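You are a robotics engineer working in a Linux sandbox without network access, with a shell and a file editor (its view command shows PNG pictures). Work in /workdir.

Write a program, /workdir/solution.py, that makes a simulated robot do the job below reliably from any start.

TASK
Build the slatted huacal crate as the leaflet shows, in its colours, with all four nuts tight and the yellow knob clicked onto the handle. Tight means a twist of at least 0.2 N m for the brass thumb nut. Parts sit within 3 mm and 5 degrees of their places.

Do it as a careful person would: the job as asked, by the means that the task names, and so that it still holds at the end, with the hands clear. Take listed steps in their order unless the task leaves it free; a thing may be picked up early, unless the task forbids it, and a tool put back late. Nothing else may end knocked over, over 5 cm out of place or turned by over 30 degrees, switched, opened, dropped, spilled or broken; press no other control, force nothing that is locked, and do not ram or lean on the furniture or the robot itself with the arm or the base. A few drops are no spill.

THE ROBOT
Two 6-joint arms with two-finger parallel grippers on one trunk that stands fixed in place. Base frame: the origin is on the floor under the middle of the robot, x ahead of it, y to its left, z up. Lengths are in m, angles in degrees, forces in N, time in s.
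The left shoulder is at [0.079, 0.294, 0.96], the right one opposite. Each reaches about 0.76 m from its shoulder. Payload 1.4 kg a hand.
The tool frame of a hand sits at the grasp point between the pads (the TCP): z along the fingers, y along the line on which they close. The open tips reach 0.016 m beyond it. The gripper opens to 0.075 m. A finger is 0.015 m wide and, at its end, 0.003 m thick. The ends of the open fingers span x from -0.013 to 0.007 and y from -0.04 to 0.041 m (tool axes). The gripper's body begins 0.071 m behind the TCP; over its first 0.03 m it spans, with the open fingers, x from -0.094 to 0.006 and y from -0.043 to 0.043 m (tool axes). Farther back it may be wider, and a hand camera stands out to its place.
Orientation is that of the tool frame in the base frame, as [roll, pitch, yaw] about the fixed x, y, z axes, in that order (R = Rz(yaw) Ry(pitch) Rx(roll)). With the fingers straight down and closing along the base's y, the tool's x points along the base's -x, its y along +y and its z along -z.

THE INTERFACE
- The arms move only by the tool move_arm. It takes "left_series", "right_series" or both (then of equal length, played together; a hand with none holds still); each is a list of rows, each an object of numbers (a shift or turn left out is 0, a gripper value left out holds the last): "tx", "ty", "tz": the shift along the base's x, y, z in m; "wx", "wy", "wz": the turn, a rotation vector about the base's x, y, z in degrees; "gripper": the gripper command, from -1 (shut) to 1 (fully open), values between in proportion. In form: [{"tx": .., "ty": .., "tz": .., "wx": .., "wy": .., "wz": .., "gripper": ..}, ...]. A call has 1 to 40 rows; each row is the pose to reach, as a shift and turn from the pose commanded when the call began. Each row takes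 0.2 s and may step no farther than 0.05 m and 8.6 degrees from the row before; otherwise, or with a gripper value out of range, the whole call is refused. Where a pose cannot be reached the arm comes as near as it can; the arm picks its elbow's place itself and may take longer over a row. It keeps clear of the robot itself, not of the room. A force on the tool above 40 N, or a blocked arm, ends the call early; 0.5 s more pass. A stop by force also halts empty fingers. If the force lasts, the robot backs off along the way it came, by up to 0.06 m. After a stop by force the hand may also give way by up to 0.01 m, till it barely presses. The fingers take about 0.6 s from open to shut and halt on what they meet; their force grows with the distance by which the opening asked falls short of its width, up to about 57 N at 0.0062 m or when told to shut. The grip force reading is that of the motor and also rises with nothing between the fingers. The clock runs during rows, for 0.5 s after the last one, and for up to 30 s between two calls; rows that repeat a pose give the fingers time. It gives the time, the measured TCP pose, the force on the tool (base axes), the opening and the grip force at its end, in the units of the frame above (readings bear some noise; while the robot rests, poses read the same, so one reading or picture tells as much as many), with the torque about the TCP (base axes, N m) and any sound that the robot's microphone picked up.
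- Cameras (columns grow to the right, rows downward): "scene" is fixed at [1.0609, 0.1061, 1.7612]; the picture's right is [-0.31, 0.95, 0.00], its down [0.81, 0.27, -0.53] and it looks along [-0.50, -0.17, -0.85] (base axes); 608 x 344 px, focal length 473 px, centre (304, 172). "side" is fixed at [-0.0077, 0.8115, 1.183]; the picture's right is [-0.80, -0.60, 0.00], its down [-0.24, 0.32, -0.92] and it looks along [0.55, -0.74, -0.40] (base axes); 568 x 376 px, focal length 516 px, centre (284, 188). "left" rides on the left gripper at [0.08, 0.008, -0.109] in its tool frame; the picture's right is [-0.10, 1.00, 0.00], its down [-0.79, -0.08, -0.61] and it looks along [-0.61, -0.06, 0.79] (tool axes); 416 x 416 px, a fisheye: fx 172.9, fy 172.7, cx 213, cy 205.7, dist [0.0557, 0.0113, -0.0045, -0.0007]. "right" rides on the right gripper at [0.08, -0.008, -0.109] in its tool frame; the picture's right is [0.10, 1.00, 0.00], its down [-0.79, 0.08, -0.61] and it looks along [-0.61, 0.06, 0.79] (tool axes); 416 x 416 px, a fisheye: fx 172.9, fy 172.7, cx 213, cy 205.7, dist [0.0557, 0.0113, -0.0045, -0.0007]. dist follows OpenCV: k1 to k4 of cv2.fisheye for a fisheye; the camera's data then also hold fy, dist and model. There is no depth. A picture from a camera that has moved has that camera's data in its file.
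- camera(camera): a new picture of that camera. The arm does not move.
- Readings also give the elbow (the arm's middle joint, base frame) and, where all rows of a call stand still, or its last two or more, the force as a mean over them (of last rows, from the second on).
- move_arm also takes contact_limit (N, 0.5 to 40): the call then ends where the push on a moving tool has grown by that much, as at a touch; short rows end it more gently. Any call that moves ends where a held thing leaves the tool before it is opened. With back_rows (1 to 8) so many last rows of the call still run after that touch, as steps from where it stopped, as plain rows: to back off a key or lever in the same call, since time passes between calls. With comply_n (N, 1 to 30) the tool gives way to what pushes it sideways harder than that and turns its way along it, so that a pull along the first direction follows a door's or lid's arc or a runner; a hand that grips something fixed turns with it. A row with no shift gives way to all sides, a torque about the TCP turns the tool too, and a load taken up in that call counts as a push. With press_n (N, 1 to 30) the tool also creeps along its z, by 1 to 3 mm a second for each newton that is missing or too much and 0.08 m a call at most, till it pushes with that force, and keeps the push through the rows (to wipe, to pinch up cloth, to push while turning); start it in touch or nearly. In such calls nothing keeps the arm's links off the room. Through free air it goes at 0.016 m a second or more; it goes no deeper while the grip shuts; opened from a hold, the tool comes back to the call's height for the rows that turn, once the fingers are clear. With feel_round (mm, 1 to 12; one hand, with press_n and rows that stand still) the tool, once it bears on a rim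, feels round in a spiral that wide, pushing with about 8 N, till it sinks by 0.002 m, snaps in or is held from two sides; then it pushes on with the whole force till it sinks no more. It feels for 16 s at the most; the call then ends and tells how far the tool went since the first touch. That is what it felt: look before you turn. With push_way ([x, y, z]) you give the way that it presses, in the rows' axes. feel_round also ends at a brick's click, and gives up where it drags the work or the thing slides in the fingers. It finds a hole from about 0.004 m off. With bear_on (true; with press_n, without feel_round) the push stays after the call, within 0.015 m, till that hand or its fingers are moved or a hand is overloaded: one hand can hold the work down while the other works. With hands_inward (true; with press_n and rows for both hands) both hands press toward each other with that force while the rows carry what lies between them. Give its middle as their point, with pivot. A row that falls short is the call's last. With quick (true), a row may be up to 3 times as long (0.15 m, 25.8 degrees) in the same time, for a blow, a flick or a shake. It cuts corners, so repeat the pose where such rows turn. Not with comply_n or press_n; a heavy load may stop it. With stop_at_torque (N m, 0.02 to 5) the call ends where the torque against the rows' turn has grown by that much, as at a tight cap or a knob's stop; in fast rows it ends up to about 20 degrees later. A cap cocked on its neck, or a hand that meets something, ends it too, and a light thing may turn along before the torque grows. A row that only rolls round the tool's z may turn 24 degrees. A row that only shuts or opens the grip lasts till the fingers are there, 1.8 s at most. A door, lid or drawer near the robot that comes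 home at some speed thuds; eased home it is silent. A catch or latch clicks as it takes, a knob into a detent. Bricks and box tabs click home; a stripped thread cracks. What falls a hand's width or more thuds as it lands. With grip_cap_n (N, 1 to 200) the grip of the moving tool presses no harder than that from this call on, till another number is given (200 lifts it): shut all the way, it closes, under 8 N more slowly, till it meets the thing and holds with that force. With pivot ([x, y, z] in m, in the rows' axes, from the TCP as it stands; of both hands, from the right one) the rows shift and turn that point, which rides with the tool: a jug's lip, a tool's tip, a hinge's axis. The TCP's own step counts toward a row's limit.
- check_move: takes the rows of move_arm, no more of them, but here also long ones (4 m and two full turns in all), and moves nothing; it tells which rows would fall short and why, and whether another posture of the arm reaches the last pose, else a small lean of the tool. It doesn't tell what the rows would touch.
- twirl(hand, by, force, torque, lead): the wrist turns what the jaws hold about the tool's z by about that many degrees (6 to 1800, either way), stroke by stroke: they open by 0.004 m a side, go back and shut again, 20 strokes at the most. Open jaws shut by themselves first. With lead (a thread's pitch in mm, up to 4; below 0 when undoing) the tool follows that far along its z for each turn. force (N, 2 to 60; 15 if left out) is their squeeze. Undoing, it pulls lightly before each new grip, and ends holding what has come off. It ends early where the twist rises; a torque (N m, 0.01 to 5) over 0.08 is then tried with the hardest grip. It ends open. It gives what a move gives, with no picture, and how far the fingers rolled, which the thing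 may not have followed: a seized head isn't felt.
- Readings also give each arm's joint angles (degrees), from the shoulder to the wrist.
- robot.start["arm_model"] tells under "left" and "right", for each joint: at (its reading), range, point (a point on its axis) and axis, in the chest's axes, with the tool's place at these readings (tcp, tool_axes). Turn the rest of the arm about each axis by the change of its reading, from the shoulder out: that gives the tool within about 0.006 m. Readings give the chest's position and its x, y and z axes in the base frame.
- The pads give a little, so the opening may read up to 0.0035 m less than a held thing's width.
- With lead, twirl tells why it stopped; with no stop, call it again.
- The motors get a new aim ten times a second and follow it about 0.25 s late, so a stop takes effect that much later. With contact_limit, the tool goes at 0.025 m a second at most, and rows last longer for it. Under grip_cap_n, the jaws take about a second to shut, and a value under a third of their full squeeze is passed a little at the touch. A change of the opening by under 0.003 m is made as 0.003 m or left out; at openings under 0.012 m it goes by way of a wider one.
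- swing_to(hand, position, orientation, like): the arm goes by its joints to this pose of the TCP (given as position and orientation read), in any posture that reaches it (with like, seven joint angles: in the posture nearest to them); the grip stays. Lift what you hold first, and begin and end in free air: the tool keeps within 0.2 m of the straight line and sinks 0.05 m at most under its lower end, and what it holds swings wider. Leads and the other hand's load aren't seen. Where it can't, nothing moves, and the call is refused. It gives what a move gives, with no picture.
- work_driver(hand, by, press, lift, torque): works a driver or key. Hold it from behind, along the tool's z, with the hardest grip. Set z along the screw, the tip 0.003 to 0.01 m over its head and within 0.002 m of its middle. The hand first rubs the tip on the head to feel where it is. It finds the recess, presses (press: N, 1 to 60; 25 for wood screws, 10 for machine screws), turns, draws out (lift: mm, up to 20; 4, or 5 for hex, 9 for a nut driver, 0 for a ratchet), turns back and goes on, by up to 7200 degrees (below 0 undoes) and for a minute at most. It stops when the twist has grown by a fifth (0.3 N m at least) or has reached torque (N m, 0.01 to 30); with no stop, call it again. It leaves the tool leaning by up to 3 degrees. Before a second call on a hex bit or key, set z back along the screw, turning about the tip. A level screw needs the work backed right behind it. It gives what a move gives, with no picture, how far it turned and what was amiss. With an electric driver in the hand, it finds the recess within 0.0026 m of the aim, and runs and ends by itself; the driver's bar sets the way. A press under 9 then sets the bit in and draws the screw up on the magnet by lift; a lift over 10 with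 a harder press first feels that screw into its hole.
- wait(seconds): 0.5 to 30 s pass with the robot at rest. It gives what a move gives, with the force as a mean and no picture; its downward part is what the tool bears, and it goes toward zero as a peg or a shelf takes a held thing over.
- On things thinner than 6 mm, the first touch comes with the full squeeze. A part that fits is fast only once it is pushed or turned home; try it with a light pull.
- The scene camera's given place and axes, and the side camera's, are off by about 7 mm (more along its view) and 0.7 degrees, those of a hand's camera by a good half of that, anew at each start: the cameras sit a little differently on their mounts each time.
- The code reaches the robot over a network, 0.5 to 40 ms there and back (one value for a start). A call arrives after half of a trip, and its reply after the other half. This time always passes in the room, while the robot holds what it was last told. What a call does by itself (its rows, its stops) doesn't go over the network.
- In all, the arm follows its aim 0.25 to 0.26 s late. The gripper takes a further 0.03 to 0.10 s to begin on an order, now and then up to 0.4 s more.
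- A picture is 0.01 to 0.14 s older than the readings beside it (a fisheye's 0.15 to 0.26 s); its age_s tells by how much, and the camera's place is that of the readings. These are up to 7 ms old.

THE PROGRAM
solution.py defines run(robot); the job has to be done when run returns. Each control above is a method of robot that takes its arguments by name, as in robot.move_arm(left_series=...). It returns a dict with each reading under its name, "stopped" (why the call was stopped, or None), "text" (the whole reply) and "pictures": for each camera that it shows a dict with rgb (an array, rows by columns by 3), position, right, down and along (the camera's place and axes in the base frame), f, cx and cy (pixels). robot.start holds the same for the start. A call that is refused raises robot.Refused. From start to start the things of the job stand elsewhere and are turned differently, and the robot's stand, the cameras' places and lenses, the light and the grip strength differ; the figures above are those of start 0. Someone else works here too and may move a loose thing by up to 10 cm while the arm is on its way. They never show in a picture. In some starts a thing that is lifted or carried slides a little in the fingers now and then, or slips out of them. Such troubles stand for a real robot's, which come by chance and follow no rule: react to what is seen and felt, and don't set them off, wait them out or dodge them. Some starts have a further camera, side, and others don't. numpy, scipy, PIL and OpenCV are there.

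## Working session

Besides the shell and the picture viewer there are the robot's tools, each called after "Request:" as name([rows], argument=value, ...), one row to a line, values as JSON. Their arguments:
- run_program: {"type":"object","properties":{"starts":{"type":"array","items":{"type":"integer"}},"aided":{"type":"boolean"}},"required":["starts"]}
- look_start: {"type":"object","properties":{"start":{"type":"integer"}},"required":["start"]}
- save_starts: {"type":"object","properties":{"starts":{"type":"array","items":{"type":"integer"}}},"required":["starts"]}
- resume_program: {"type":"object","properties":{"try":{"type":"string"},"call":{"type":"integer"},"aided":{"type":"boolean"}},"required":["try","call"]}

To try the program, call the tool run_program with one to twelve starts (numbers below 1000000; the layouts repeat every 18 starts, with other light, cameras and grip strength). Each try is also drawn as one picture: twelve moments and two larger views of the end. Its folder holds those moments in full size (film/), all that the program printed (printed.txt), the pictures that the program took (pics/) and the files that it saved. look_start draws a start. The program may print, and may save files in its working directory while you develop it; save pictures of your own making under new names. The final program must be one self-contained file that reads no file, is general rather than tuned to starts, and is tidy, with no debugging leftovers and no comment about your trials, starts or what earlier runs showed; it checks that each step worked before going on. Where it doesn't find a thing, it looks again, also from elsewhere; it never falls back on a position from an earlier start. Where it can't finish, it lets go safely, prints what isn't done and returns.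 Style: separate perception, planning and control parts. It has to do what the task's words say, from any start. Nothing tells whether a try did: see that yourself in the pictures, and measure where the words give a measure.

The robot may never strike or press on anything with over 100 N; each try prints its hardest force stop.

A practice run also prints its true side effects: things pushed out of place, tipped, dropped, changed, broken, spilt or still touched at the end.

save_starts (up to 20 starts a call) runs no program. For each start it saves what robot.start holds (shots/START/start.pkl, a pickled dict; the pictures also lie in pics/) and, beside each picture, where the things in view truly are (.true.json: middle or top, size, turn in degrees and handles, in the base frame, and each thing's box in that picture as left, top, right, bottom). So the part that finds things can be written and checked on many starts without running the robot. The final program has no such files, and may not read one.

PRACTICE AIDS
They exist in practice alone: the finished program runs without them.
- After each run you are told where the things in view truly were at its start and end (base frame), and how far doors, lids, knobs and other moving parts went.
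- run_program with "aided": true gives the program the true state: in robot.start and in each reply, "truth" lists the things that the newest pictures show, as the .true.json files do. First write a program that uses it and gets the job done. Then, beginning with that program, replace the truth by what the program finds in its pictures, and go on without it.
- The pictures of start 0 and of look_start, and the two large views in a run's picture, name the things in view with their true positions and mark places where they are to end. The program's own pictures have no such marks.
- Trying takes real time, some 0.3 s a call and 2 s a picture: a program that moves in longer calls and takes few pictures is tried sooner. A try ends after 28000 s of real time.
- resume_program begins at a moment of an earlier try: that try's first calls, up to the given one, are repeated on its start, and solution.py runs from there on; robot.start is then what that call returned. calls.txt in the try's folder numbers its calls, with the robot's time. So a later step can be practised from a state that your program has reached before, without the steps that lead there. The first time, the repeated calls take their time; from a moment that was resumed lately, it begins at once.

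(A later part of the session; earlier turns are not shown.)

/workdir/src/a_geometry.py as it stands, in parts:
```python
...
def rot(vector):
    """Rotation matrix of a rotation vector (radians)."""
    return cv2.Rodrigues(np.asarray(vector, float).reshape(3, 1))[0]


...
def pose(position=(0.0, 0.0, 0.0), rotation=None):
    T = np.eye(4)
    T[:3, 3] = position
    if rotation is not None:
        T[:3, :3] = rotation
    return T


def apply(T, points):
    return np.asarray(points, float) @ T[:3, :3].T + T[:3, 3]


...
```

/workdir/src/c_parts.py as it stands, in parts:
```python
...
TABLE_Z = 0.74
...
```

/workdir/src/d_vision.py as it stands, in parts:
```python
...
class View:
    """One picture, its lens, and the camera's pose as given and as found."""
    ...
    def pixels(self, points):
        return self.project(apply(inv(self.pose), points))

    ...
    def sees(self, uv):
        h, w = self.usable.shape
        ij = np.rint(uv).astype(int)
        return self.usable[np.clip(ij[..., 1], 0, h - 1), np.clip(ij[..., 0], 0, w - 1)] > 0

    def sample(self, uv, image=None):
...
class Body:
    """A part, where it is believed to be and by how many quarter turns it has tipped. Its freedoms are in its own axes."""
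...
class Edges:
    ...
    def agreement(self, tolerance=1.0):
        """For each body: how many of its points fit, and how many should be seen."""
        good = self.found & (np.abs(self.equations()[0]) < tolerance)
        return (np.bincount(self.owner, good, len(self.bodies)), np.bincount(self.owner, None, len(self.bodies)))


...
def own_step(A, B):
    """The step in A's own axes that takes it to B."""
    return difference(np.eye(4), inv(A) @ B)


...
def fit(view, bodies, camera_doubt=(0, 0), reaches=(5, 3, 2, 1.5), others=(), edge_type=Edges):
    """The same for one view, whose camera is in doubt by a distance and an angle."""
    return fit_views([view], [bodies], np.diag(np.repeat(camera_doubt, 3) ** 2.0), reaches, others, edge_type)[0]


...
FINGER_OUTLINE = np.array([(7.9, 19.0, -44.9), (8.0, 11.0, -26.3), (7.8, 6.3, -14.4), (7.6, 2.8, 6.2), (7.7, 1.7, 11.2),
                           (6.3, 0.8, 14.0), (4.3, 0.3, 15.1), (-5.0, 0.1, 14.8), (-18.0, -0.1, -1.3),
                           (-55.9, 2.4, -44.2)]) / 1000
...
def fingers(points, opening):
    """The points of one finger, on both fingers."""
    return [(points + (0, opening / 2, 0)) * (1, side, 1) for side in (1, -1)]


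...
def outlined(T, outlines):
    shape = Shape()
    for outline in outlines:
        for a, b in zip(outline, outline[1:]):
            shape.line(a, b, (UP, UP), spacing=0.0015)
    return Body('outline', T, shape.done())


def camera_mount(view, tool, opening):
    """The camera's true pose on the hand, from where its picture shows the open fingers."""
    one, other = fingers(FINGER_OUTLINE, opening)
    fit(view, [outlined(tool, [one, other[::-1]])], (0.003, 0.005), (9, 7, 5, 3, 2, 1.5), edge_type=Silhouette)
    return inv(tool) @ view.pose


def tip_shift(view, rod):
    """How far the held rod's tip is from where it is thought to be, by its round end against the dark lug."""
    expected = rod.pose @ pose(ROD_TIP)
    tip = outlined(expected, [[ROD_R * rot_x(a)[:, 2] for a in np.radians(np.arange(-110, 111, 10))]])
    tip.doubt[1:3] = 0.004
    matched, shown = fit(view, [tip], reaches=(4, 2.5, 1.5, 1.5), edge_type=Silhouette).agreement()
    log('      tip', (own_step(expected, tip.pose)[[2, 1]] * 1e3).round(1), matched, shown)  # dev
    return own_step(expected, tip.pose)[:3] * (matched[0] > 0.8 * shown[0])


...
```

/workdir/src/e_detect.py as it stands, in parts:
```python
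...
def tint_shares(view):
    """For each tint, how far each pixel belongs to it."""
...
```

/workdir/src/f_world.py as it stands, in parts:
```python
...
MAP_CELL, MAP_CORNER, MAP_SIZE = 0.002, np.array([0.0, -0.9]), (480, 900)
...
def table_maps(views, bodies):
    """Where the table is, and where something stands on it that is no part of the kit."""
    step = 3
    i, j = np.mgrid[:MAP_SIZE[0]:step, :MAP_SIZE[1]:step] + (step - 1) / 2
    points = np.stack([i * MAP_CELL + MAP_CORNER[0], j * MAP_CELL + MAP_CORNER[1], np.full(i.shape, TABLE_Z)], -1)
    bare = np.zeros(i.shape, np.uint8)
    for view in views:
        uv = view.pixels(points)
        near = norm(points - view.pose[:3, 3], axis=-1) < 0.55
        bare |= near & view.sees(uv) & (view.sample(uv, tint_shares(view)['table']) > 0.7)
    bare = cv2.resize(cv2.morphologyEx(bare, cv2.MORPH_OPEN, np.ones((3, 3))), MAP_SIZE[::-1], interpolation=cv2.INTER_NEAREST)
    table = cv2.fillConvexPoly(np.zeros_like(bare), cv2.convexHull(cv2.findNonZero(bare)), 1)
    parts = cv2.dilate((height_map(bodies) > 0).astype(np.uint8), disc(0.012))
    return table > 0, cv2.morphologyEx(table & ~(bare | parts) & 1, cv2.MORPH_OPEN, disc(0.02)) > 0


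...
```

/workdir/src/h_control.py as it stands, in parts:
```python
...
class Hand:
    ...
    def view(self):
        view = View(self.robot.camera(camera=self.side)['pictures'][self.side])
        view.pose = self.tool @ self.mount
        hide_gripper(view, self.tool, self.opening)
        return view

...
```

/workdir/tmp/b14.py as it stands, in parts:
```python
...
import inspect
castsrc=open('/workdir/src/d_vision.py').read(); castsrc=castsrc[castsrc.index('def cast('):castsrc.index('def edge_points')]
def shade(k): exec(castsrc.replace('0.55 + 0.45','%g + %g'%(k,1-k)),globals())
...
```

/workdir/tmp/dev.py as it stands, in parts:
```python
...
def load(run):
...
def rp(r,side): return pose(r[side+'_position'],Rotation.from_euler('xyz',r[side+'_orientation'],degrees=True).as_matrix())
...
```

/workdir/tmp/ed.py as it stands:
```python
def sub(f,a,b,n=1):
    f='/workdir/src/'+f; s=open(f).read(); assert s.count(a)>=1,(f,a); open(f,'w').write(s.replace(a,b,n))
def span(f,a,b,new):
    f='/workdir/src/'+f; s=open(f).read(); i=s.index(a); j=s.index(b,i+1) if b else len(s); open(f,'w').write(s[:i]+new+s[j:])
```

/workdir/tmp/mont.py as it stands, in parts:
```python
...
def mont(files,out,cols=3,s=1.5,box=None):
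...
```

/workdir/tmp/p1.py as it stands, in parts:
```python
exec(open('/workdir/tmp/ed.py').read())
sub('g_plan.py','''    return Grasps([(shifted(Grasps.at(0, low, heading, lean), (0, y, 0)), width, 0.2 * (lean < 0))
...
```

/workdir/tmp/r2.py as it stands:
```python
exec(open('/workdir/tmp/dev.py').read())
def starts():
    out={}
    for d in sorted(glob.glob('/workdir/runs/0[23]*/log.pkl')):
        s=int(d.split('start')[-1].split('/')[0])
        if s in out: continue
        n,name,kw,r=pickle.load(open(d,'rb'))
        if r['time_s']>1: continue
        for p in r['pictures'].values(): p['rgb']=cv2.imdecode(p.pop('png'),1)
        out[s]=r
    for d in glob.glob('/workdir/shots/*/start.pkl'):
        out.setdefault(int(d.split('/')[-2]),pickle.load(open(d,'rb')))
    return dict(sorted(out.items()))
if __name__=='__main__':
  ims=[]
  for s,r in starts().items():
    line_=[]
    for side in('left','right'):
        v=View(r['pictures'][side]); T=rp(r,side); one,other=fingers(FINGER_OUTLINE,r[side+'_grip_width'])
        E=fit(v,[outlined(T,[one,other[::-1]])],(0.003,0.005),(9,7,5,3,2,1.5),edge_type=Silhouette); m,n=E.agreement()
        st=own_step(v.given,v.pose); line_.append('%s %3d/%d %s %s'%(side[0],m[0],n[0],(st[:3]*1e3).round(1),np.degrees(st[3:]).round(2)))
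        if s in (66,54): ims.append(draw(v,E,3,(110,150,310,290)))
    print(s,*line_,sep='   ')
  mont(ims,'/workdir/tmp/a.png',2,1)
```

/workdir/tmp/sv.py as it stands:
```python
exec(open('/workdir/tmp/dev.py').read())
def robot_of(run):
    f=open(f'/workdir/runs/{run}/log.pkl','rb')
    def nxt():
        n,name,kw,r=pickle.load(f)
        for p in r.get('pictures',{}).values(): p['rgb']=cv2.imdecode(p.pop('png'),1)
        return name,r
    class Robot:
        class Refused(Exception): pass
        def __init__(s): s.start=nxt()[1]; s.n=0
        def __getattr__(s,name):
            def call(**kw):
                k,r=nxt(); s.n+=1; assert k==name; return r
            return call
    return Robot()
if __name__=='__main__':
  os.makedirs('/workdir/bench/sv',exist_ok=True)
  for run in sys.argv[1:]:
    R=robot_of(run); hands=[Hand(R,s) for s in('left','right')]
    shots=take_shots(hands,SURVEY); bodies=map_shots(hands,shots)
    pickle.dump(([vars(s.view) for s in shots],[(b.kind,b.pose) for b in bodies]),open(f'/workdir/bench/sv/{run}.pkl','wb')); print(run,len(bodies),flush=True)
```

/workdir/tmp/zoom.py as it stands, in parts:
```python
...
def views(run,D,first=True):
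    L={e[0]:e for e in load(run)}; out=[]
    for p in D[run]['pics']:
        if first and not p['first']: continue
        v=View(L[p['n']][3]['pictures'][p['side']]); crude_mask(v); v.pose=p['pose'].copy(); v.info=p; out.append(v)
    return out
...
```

View /workdir/tmp/a.png

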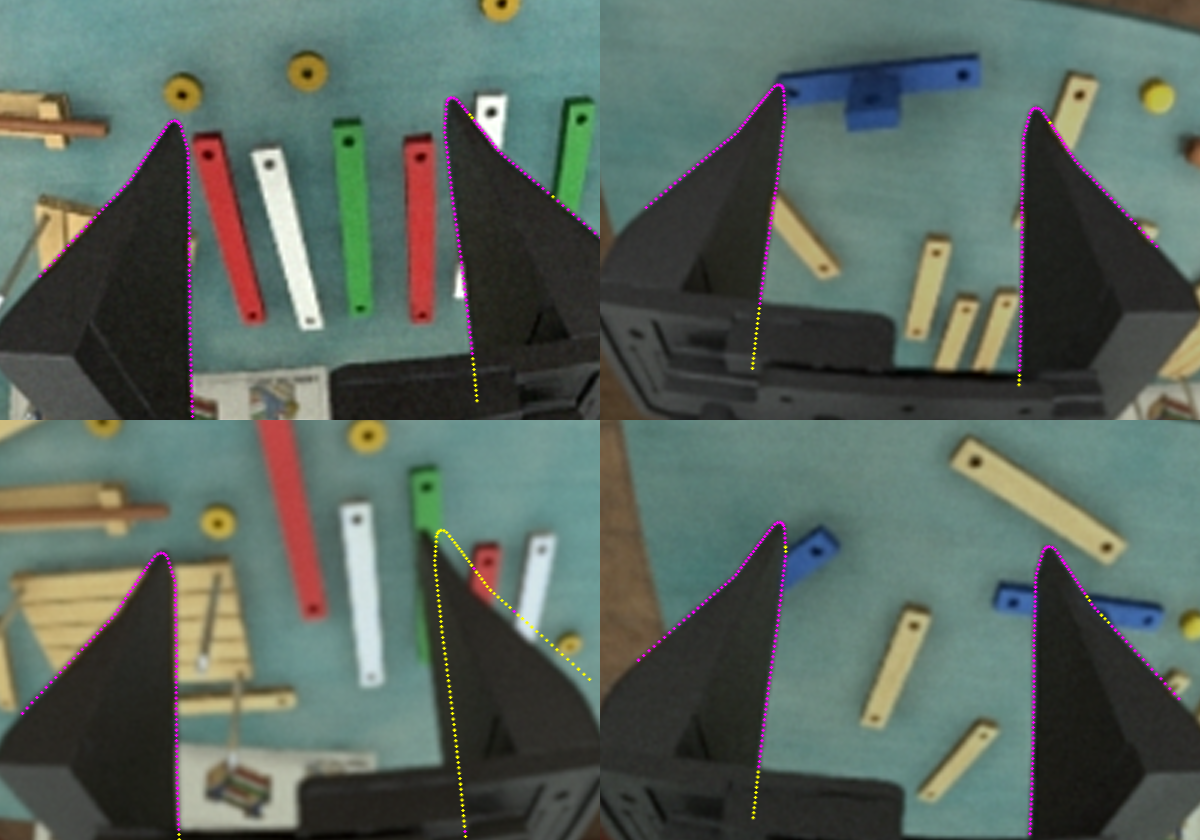

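```bash
cd /workdir; cat > tmp/p.py <<'E'
exec(open('/workdir/tmp/ed.py').read())
span('d_vision.py','def camera_mount','\n\n\ndef tip_shift','''def camera_mount(view, tool, opening):
    """The camera's true pose on the hand, from where its picture shows both open fingers."""
    one, other = fingers(FINGER_OUTLINE, opening)
    hand, fits = outlined(tool, [one, other[::-1]]), []
    for shift in itertools.product((0, 0.006, -0.006), (0, 0.006, -0.006), (0, 0.009, -0.009)):
        view.pose = view.given @ pose(shift)
        (matched,), (shown,) = fit(view, [hand], (0.003, 0.005), (9, 7, 5, 3, 2, 1.5), edge_type=Silhouette).agreement()
        fits.append((min(matched, 0.85 * shown), view.pose))
    return inv(tool) @ max(fits, key=lambda pair: pair[0])[1]''')
E
python3 tmp/p.py; cat > tmp/r3.py <<'E'
exec(open('/workdir/tmp/r2.py').read().split("if __name__")[0])
rng=np.random.default_rng(1); errs=[]
for s,r in starts().items():
    for side in('left','right'):
        v=View(r['pictures'][side]); T=rp(r,side); t=time.time(); M=camera_mount(v,T,r[side+'_grip_width']); t=time.time()-t
        if s==66: print(s,side,own_step(v.given,T@M)*1e3,t)
        if s>50 or s%3==0:
            v.given=T@M@pose(rng.normal(size=3)*(.004,.004,.008),rot(rng.normal(size=3)*.005))
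            M2=camera_mount(v,T,r[side+'_grip_width']); e=apply(inv(M2),[0,0,.01])-apply(inv(M),[0,0,.01]); errs.append(norm(e)*1e3)
print(np.sort(errs).round(2))
E
python3 tmp/r3.py; cat tmp/sv.out | wc -l; cat tmp/rp6*.out; grep -c "by colour" runs/030_*/dev.txt
```

```text
66 left [ 4.2   -3.261 -6.485  3.553  7.945  2.095] 0.5412492752075195
66 right [-1.14  -1.486 -2.081  1.036 -4.314 -5.73 ] 0.5443809032440186
[0.02 0.02 0.04 0.05 0.06 0.08 0.09 0.09 0.09 0.09 0.1  0.1  0.11 0.12 0.12 0.12 0.12 0.12 0.12 0.13 0.13 0.13 0.15 0.16 0.16 0.16 0.17 0.2  0.22 0.25 0.25 0.26 0.27
 0.29 0.43 0.47]
12
runs/030_start54/dev.txt:22
runs/030_start56/dev.txt:18
runs/030_start57/dev.txt:15
runs/030_start59/dev.txt:11
runs/030_start60/dev.txt:6
runs/030_start61/dev.txt:10
runs/030_start62/dev.txt:13
runs/030_start64/dev.txt:12
runs/030_start65/dev.txt:18
runs/030_start66/dev.txt:21
runs/030_start70/dev.txt:14
runs/030_start71/dev.txt:10
```

```bash
cd /workdir; cat > tmp/r4.py <<'E'
exec(open('/workdir/tmp/dev.py').read())
def sv(run):
    vs,bs=pickle.load(open(f'/workdir/bench/sv/{run}.pkl','rb')); views=[]
    for d in vs: v=View.__new__(View); vars(v).update(d); views.append(v)
    return views,[Body(k,T) for k,T in bs]
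if __name__=='__main__':
  ims=[]
  for f in sorted(glob.glob('/workdir/bench/sv/'+sys.argv[1]+'*.pkl')):
    run=os.path.basename(f)[:-4]; views,bodies=sv(run); table,clutter=table_maps(views,bodies)
    step=3; i, j = np.mgrid[:MAP_SIZE[0]:step, :MAP_SIZE[1]:step] + (step - 1) / 2
    points = np.stack([i * MAP_CELL + MAP_CORNER[0], j * MAP_CELL + MAP_CORNER[1], np.full(i.shape, TABLE_Z)], -1)
    yes=np.zeros(i.shape); seen=np.zeros(i.shape)
    for view in views:
        uv = view.pixels(points); near = (norm(points - view.pose[:3, 3], axis=-1) < 0.55)&view.sees(uv)
        seen+=near; yes+=near&(view.sample(uv, tint_shares(view)['table']) > 0.7)
    g=np.where(yes>0,80+175*yes/np.maximum(seen,1),0).astype(np.uint8); im=cv2.cvtColor(cv2.resize(g,MAP_SIZE[::-1],interpolation=0),cv2.COLOR_GRAY2BGR)
    im[clutter]=(0,0,255); im[table&~(cv2.erode(table.astype(np.uint8),np.ones((5,5)))>0)]=(0,255,0)
    im=np.ascontiguousarray(im[::-1,::-1]); cv2.putText(im,run[-2:]+' %.3f'%(MAP_CELL*table[:,450].argmax()),(5,30),0,1,(0,255,255),2); ims.append(im)
  mont(ims,'/workdir/tmp/a.png',3,.65)
E
python3 tmp/r4.py 0; cat tmp/sv.out | wc -l
```

```text
14
```

View /workdir/tmp/a.png

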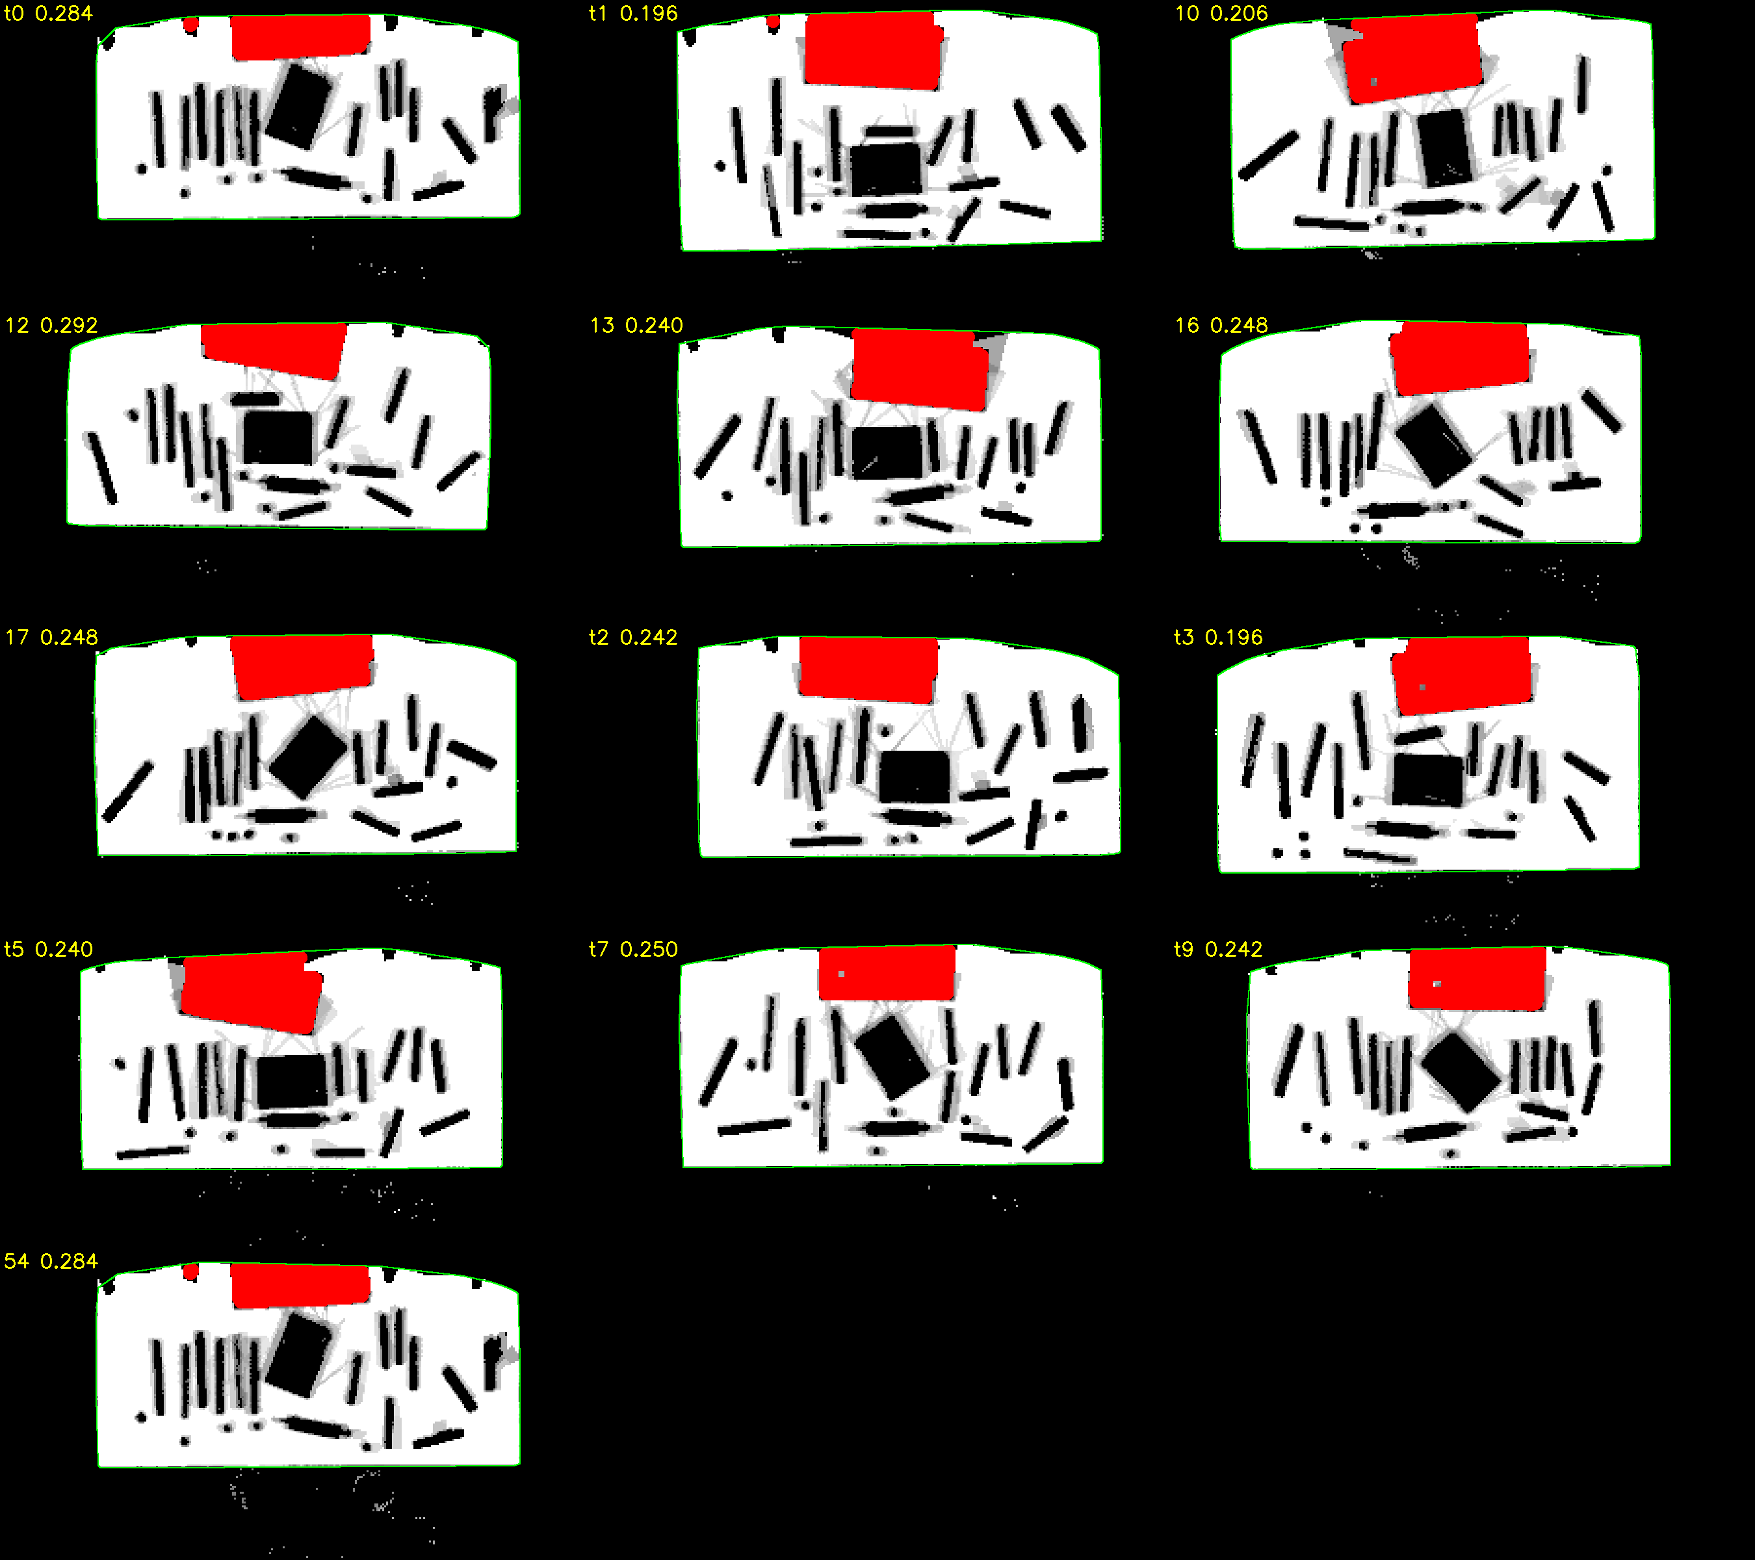

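```bash
cd /workdir; pkill -f tmp/sv.py; cat > tmp/p.py <<'E'
exec(open('/workdir/tmp/ed.py').read())
sub('f_world.py','''    bare = cv2.resize(cv2.morphologyEx(bare, cv2.MORPH_OPEN, np.ones((3, 3))), MAP_SIZE[::-1], interpolation=cv2.INTER_NEAREST)
    table = cv2.fillConvexPoly(np.zeros_like(bare), cv2.convexHull(cv2.findNonZero(bare)), 1)
''','''    bare, wide = (cv2.resize(cv2.morphologyEx(bare, cv2.MORPH_OPEN, np.ones((size, size))), MAP_SIZE[::-1], interpolation=cv2.INTER_NEAREST)
                  for size in (3, 11))
    table = cv2.fillConvexPoly(np.zeros_like(bare), cv2.convexHull(cv2.findNonZero(wide)), 1)
''')
E
python3 tmp/p.py; python3 tmp/sv.py 030_start60 030_start64 030_start66; python3 tmp/r4.py 030; cat tmp/rp6*.out; ls tmp/*.py | tr '\n' ' '; (for s in 54 56 57 59 60 ; do python3 tmp/replay.py 030_start$s; done > tmp/rpa.out 2>&1 &) ; (sleep 60; for s in 61 62 65 70 71; do python3 tmp/replay.py 030_start$s; done > tmp/rpb.out 2>&1 &) > /dev/null 2>&1 &
```

```text
030_start60 22
030_start64 22
030_start66 22
Setback: the left arm was stopped: stopped in row 4 (left hand): the held thing left the tool; the commanded pose is now the measured one
Setback: the red part is not where it was
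Setback: the floor part is not where it was
Setback: a nut would not go on its post
Setback: a nut would not go on its post
Setback: the left arm was stopped: stopped in row 8 (left hand): the held thing left the tool; the commanded pose is now the measured one
Setback: a nut is not where it should be
Setback: the right arm was stopped: stopped in row 2 (right hand): the arm was blocked (forearm on something outside); the commanded pose is now the measured one
Setback: the left arm was stopped: stopped in row 2 (left hand): the arm was blocked (forearm on something outside); the commanded pose is now the measured one
Setback: the right arm was stopped: stopped in row 3 (right hand): the arm was blocked (forearm on something outside); the commanded pose is now the measured one
Setback: the right arm was stopped: stopped in row 8 (right hand): the held thing left the tool; the commanded pose is now the measured one
Setback: the right arm was stopped: stopped in row 7 (right hand): the arm was blocked (forearm on something outside); the commanded pose is now the measured one
Setback: the right arm was stopped: stopped in row 8 (right hand): the held thing left the tool; the commanded pose is now the measured one
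Setback: the right arm was stopped: out of reach
Setback: the right arm was stopped: out of reach
Setback: the right arm was stopped: out of reach
Setback: the right arm was stopped: out of reach
Setback: the right arm was stopped: out of reach
Setback: the right arm was stopped: out of reach
Setback: the right arm was stopped: out of reach
Setback: the right arm was stopped: out of reach
Not done: running a nut down, setting the nuts on, tightening the nuts, the handle rod, the knob, putting the rod's rest back.
calls 1767
030_start64 276 1752 197.52301923
tmp/b1.py tmp/b10.py tmp/b11.py tmp/b12.py tmp/b13.py tmp/b14.py tmp/b15.py tmp/b2.py tmp/b3.py tmp/b4.py tmp/b5.py tmp/b6.py tmp/b7.py tmp/b8.py tmp/b9.py tmp/ba0.py tmp/ba1.py tmp/bench.py tmp/calls.py tmp/cl.py tmp/dev.py tmp/dr.py tmp/ed.py tmp/err.py tmp/f1.py tmp/f2.py tmp/fake.py tmp/h1.py tmp/h2.py tmp/heard.py tmp/jl.py tmp/k.py tmp/k2.py tmp/k3.py tmp/keys.py tmp/lay.py tmp/lg.py tmp/ls.py tmp/mem.py tmp/mock.py tmp/mont.py tmp/n1.py tmp/n2.py tmp/n3.py tmp/n4.py tmp/p.py tmp/p1.py tmp/pics.py tmp/q1.py tmp/q2.py tmp/q3.py tmp/q4.py tmp/q5.py tmp/q6.py tmp/q7.py tmp/q8.py tmp/r1.py tmp/r2.py tmp/r3.py tmp/r4.py tmp/rect.py tmp/replay.py tmp/replay_m.py tmp/rt.py tmp/s1.py tmp/sv.py tmp/t1.py tmp/t10.py tmp/t2.py tmp/t3.py tmp/t4.py tmp/t5.py tmp/t6.py tmp/t7.py tmp/t8.py tmp/t9.py tmp/tab.py tmp/tr.py tmp/v1.py tmp/v2.py tmp/v3.py tmp/v4.py tmp/v5.py tmp/w1.py tmp/w2.py tmp/w3.py tmp/z2.py tmp/zoom.py 
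```

View /workdir/tmp/a.png

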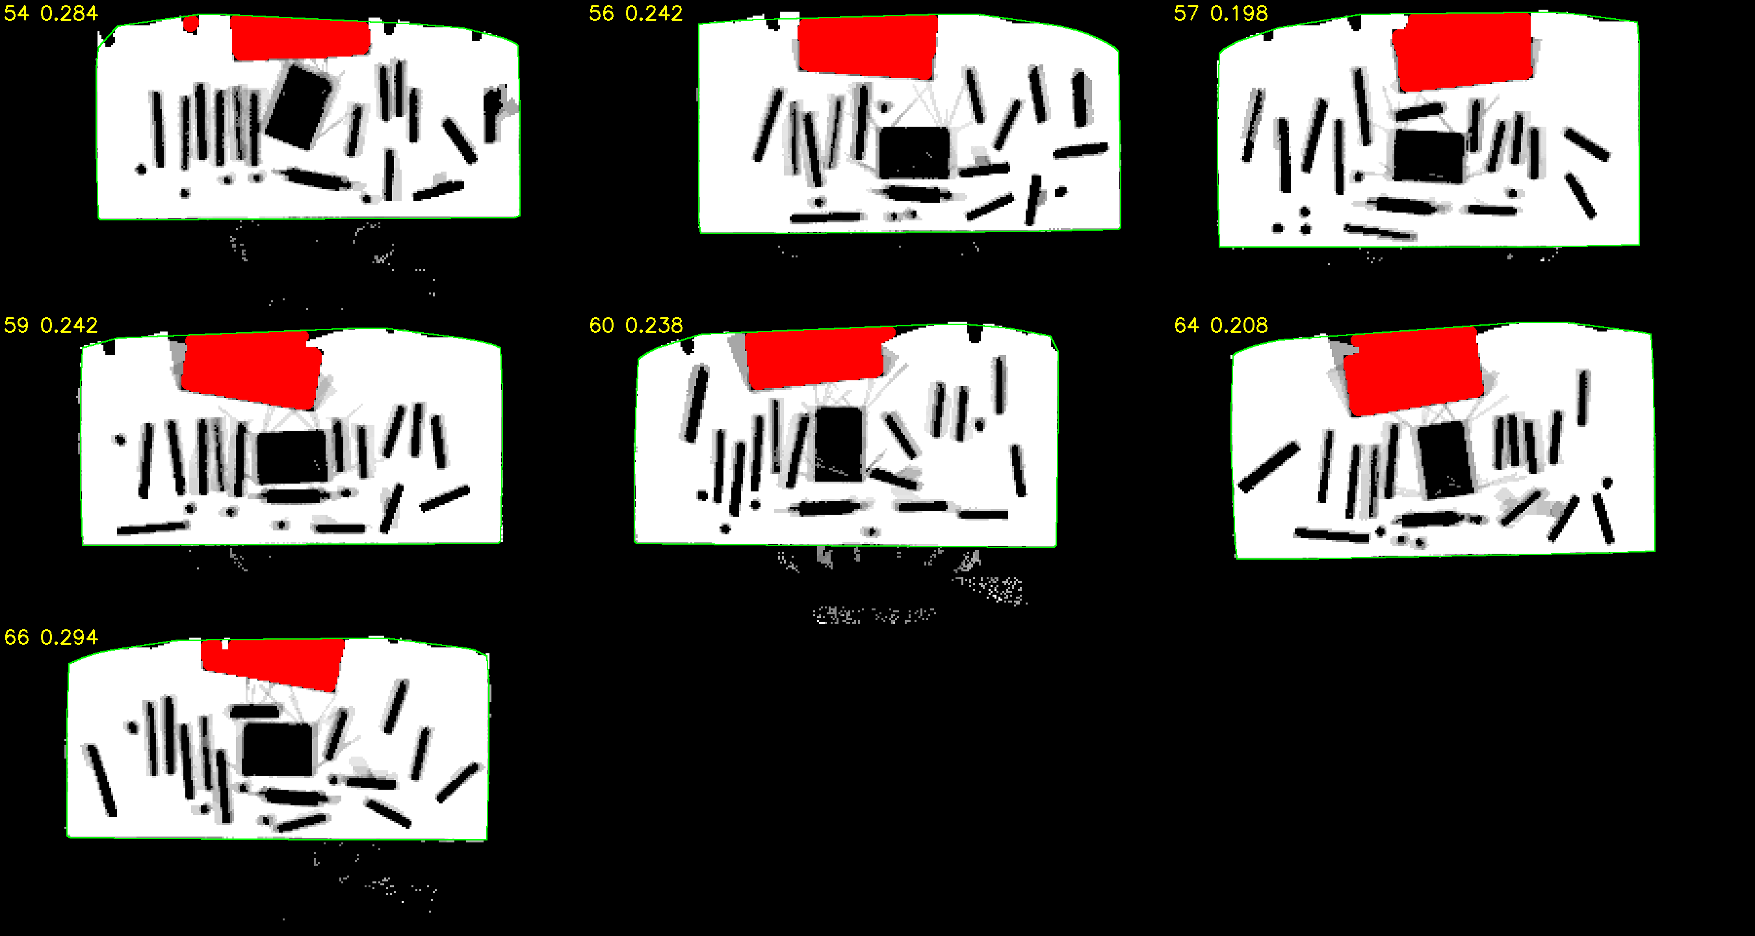

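```bash
cd /workdir; cat tmp/bench.py; echo; cat tmp/b14.py | head -40; for s in 57 71 61; do echo "== $s"; grep -n -B12 -A6 "SETBACK" runs/030_start$s/dev.txt | cut -c1-180 | grep -v "^--" | tail -45; done
```

```text
exec(open('/workdir/tmp/dev.py').read())
def log(*a): pass
class Run:
    def __init__(s,run):
        s.run=run; s.looks=pickle.load(open(f'/workdir/bench/{run}/looks.pkl','rb')); s.pics={}; s.truth={}
        f=open(f'/workdir/runs/{run}/log.pkl','rb')
        while True:
            try: n,name,kw,r=pickle.load(f)
            except EOFError: break
            if name=='camera': s.pics[n]=r['pictures']; s.truth[n]=r.get('truth')
    def camera(s,camera):
        p=dict(s.pics[s.n][camera]); p['rgb']=cv2.imdecode(p['png'],1); return {'pictures':{camera:p}}
    def at(s,n): return next(l for l in s.looks if l['n']==n)
    def setup(s,l):
        sc=Scene([Body(k,T.copy()) for k,T in l['bodies']],None,None)
        for k,T in l['parts']: sc.crate.add(k,shifted(T,(DECK_TOP-.015)*UP*s.run.startswith('023')))
        h=Hand.__new__(Hand); h.robot,h.side,h.model=s,l['side'],ArmModel(l['side']); h.model.set_errors(l['errors']); h.model.drift=l['drift'].copy()
        h.mount,h.reading=l['mount'],l['reading']; h.load=[(sc.bodies[i],T.copy()) for i,T in l['load']]; s.n=l['n']; h.carry(h.load)
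        return sc,h,(sc.bodies[l['focus']] if l['focus'] is not None else None)
    def series(s,name):
        out=[]; last=None
        for l in s.looks:
            if name in l['chain'] and l['load']:
                if l['chain'][1]==name or last is None: out.append([])
                out[-1].append(l); last=l
            else: last=None
        return out
    def things(s,n,name): return [t for t in s.truth[n] if t['name'].startswith(name)]
STARTS=(2,3,5,7,10,12,13,16,17)

exec(open('/workdir/tmp/bench.py').read())
src12=open('/workdir/tmp/b12.py').read().split('\n',1)[1].split("if __name__")[0]; exec(src12)
import inspect
castsrc=open('/workdir/src/d_vision.py').read(); castsrc=castsrc[castsrc.index('def cast('):castsrc.index('def edge_points')]
def shade(k): exec(castsrc.replace('0.55 + 0.45','%g + %g'%(k,1-k)),globals())
fit0=fit; REACH=[None]
def fit(view,bodies,camera_doubt=(0,0),reaches=(5,3,2,1.5),others=(),edge_type=Edges):
    if REACH[0] and reaches==(7,4,2.5,1.5,1.5) and camera_doubt[0]: reaches=REACH[0]
    return fit0(view,bodies,camera_doubt,reaches,others,edge_type)
fa=Scene._fit_all; PRE=[0]
def _fit_all(self,view,bodies,load,focus):
    if PRE[0]:
        s=hue_scores(view,self.crate,steps); k=s.argmax()
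        if s[k]-s[mid]>0.025: x,y,a=steps[k]; self.crate.pose=displaced(self.crate.pose,np.array([x,y,0,0,0,a]))
    return fa(self,view,bodies,load,focus)
Scene._fit_all=_fit_all
V={'A':(0,None,.55),'B':(1,None,.55),'C':(1,(4,2.5,1.5,1.5),.55),'D':(1,(4,2.5,1.5,1.5),.38),'E':(1,None,.38)}
for run in sys.argv[1:]:
    R=Run(run); res={k:[] for k in V}
    ls=[l for l in R.looks if l['focus']==0 and l['parts'] and 'after' in l and 'insert_rod' not in l['chain']]
    ls=[l for i,l in enumerate(ls) if i%6==0 or l['chain'][1] in('find_post','thread','close_in') and i%2==0]
    for l in ls:
        row=[]
        for name,(pre,reach,k) in V.items():
            PRE[0],REACH[0]=pre,reach; shade(k)
            sc,h,focus=R.setup(l); v=sc.look(h,focus); s,n=hue_map(v,sc.crate,steps[mid:mid+1],[b for b,_ in h.load]); res[name].append(s[0]); row.append(s[0])
        if np.ptp(row)>0.02: print(run[2:],l['n'],l['chain'][1],len(l['parts']),np.round(row,3))
    best=np.max([res[k] for k in V],0); print(run,len(ls),{k:(round(np.mean(best-res[k]),4),int((best-res[k]>0.02).sum())) for k in V})
== 57
70-      by colour [ 0.004 -0.004  0.   ]
71-    look 160 [ 1.1 -0.6  0.6] 0.09  *flo327/416
72-== step call 160 cpu 29 t 226.7
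73-pick right short [ 0.301 -0.238  0.74 ] grasp -0.014 32.0 True t 226.7
74-    look 162 [-0.   0.9 -1.7] 0.21  flo34/68 *sho109/110
75-    look 165 [-0.1 -0.2 -0.5] 0.31  flo18/36 *sho98/110
76-    at [-0.3 -1.3 -0.2]
77-    width 0.0213 0.022
78-thread right short [0.095 0.    0.016] t 242.0
79-      by colour [0.012 0.012 0.   ]
80-    look 176 [-1.1 -0.8  0.8] 0.16  *flo283/329
81-      load 53/73 53/73 [0.5 0.2 0.2] [ 0.  -0.   0.6]
82:SETBACK 176 the floor part is not where it was
83-== step call 176 cpu 30 t 246.6
84-put right short [ 0.24 -0.02  0.74] -90.0
85-    look 178 [-0.3  0.6 -0.6] 0.2  flo250/353
86-      load 51/75 51/75 [ 0.  -0.1  0.2] [ 0.  -0.   0.1]
87-    look 184 [ 0.1 -0.5  0.2] 0.2  flo221/320 *sho107/110
88-== step call 184 cpu 31 t 257.1
731-    look 1364 [-0.   0.5  0.1] 0.07  *flo212/541
732-      load 35/41 35/41 [ 0.1 -0.   0.1] [ 0.  -0.1  0. ]
733-      at [ 5.1  0.2 39.3] [-0.4 -0.8 -1.2]
734-    look 1367 [0.  0.  0.1] 0.1  *flo221/564
735-      load 35/38 35/38 [ 0.  -0.1  0.2] [-0.  -0.1  0.1]
736-    peck [2.9 0.1] [  3.4  -0.  -11.4] [-0.8 -0.4  0. ]
737-      pushed [  3.7  -0.3 -23. ] [-0.6 -0.3 -0.2]
738-    look 1371 [-0.  -0.1 -0.2] 0.18  *flo262/690
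739-      load 41/46 41/46 [0.  0.  0.5] [-0.  -0.1  0.1]
740-      at [ 1.9 -1.  -1.4] [-3.4 -3.6 -0.1]
741-== step call 1376 cpu 117 t 2181.7
742-pick left knob [ 0.363 -0.156  0.74 ] grasp 0.0 22.0 True t 2180.3
743:SETBACK 1378 the left arm was stopped: out of reach
744-== step call 1378 cpu 117 t 2190.0
745-pick left knob [ 0.363 -0.156  0.74 ] grasp 0.0 22.0 True t 2190.0
746-    look 1380 [0.6 1.1 0.8] 0.08  flo250/626 *kno30/30
747-    look 1382 [0.7 1.1 0.5] 0.07  flo158/460 *kno30/30
748-    at [-0.7 -0.8  0.9]
749-    width 0.0226 0.0236
== 71
794-      by colour [0.    0.008 0.   ]
795-    look 1503 [-0.   0.8 -0.3] 0.22  *flo485/1226
796-    look 1506 [-0.1 -0.7  0.4] 0.33  *flo465/1041
797-      by colour [ 0.    -0.004  0.   ]
798-    look 1519 [ 0.   1.2 -0.7] 0.11  *flo493/1205
799-== step call 1519 cpu 136 t 2359.1
800-pick right rest [ 0.399 -0.459  0.74 ] grasp 0.07 18.0 True t 2359.1
801-    look 1523 [ 0.1 -0.3  0.1] 0.01  flo0/0 *res90/122
802-    look 1525 [-0.  -0.3  0.1] 0.01  flo0/0 *res60/97
803-    at [-0.4  0.2  0.7]
804-    width 0.0394 0.04
805-put right rest [0.368 0.036 0.74 ] 92.0
806:SETBACK 1534 the right arm was stopped: stopped in row 9 (right hand): the held thing left the tool; the commanded pose is now the measured one
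807-  lost rest
808-    look 1536 [-0.  0.  0.] 0.0  flo0/0
809-      found rest [ 0.3962 -0.4538  0.74  ] tipped 0 unsure False
810-== step call 1537 cpu 137 t 2385.1
811-pick right rest [ 0.396 -0.454  0.74 ] grasp -0.07 18.0 True t 2385.1
812-    look 1539 [ 0.1 -0.1 -0.1] 0.01  flo0/0 *res89/120
815-    width 0.0392 0.04
816-put right rest [ 0.48 -0.36  0.74] -105.0
817-    look 1553 [ 0.  -0.4  0.2] 0.11  flo180/673
818-      load 43/75 43/75 [ 0.4 -0.3  0.2] [-0.  -0.  -0.2]
819-    look 1559 [0.1 0.1 0.2] 0.07  flo135/575 *res81/96
820-== step call 1559 cpu 140 t 2412.8
821-pick right rest [ 0.481 -0.359  0.74 ] grasp 0.07 18.0 True t 2412.8
822-    look 1562 [-0.2  0.1  0.3] 0.01  flo17/58 *res93/123
823-    look 1565 [ 0.  -0.1  0.1] 0.01  flo0/0 *res59/96
824-    at [0.4 0.7 0.3]
825-    width 0.0394 0.04
826-put right rest [0.368 0.036 0.74 ] 92.0
827:SETBACK 1573 the right arm was stopped: out of reach
828-== step call 1573 cpu 142 t 2437.9
829-put right rest [0.368 0.036 0.74 ] 92.0
830-    look 1576 [0. 0. 0.] 0.0  flo0/0
831-      load 38/75 38/75 [ 0.  -0.1  0.2] [0. 0. 0.]
832-    look 1582 [ 0.1 -1.   0.4] 0.02  flo0/0 *res77/110
833-== step call 1582 cpu 142 t 2449.8
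== 61
701-    look 1348 [-0.1  0.2 -0.1] 0.08  *flo338/784
702-    look 1352 [-0.2 -0.3  0.2] 0.12  *flo248/654
703-    stroke 19 w 0.0254 [ 0.6 -1.3 -0.2] [0.05 0.06 0.04] stopped in row 18 (right hand): the torque grew by the amoun [358.9  22.1  86.2] 2113.8 
704-    look 1359 [ 0.1 -0.2  0.1] 0.25  *flo371/948
705-    stroke 3 w 0.0254 [ 1.  -0.1 -0.5] [0.24 0.16 0.03] stopped in row 6 (right hand): the torque grew by the amount [359.1  21.8  85.8] 2121.6 
706-== step call 1369 cpu 124 t 2126.8
707-pick right rod [ 0.443 -0.418  0.74 ] grasp -0.114 32.0 True t 2123.7
708-    look 1373 [ 1.6 -0.2  0. ] 0.09  flo0/0 *rod75/111
709-    look 1375 [-0.5  0.7 -0.1] 0.01  flo0/0 *rod63/104
710-    at [ 0.3  1.6 -0.2]
711-    width 0.0 0.024
712-    look 1385 [-0.5 -0.3  0.2] 0.03  flo0/0 *rod71/107
713:SETBACK 1385 the grasp on the rod part failed
714-== step call 1386 cpu 125 t 2150.1
715-pick right rod [ 0.441 -0.414  0.74 ] grasp -0.114 32.0 True t 2150.1
716-    look 1388 [ 0.6 -0.4 -0.3] 0.09  flo0/0 *rod72/101
717-      refound rod [ 0.4397 -0.4108  0.74  ] [array([ 0.4436, -0.4256,  0.74  ])]
718-    look 1391 [ 0.1  0.  -0.6] 0.05  flo0/0 *rod76/106
719-    at [ 1.6 -2.7  3.4]
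```

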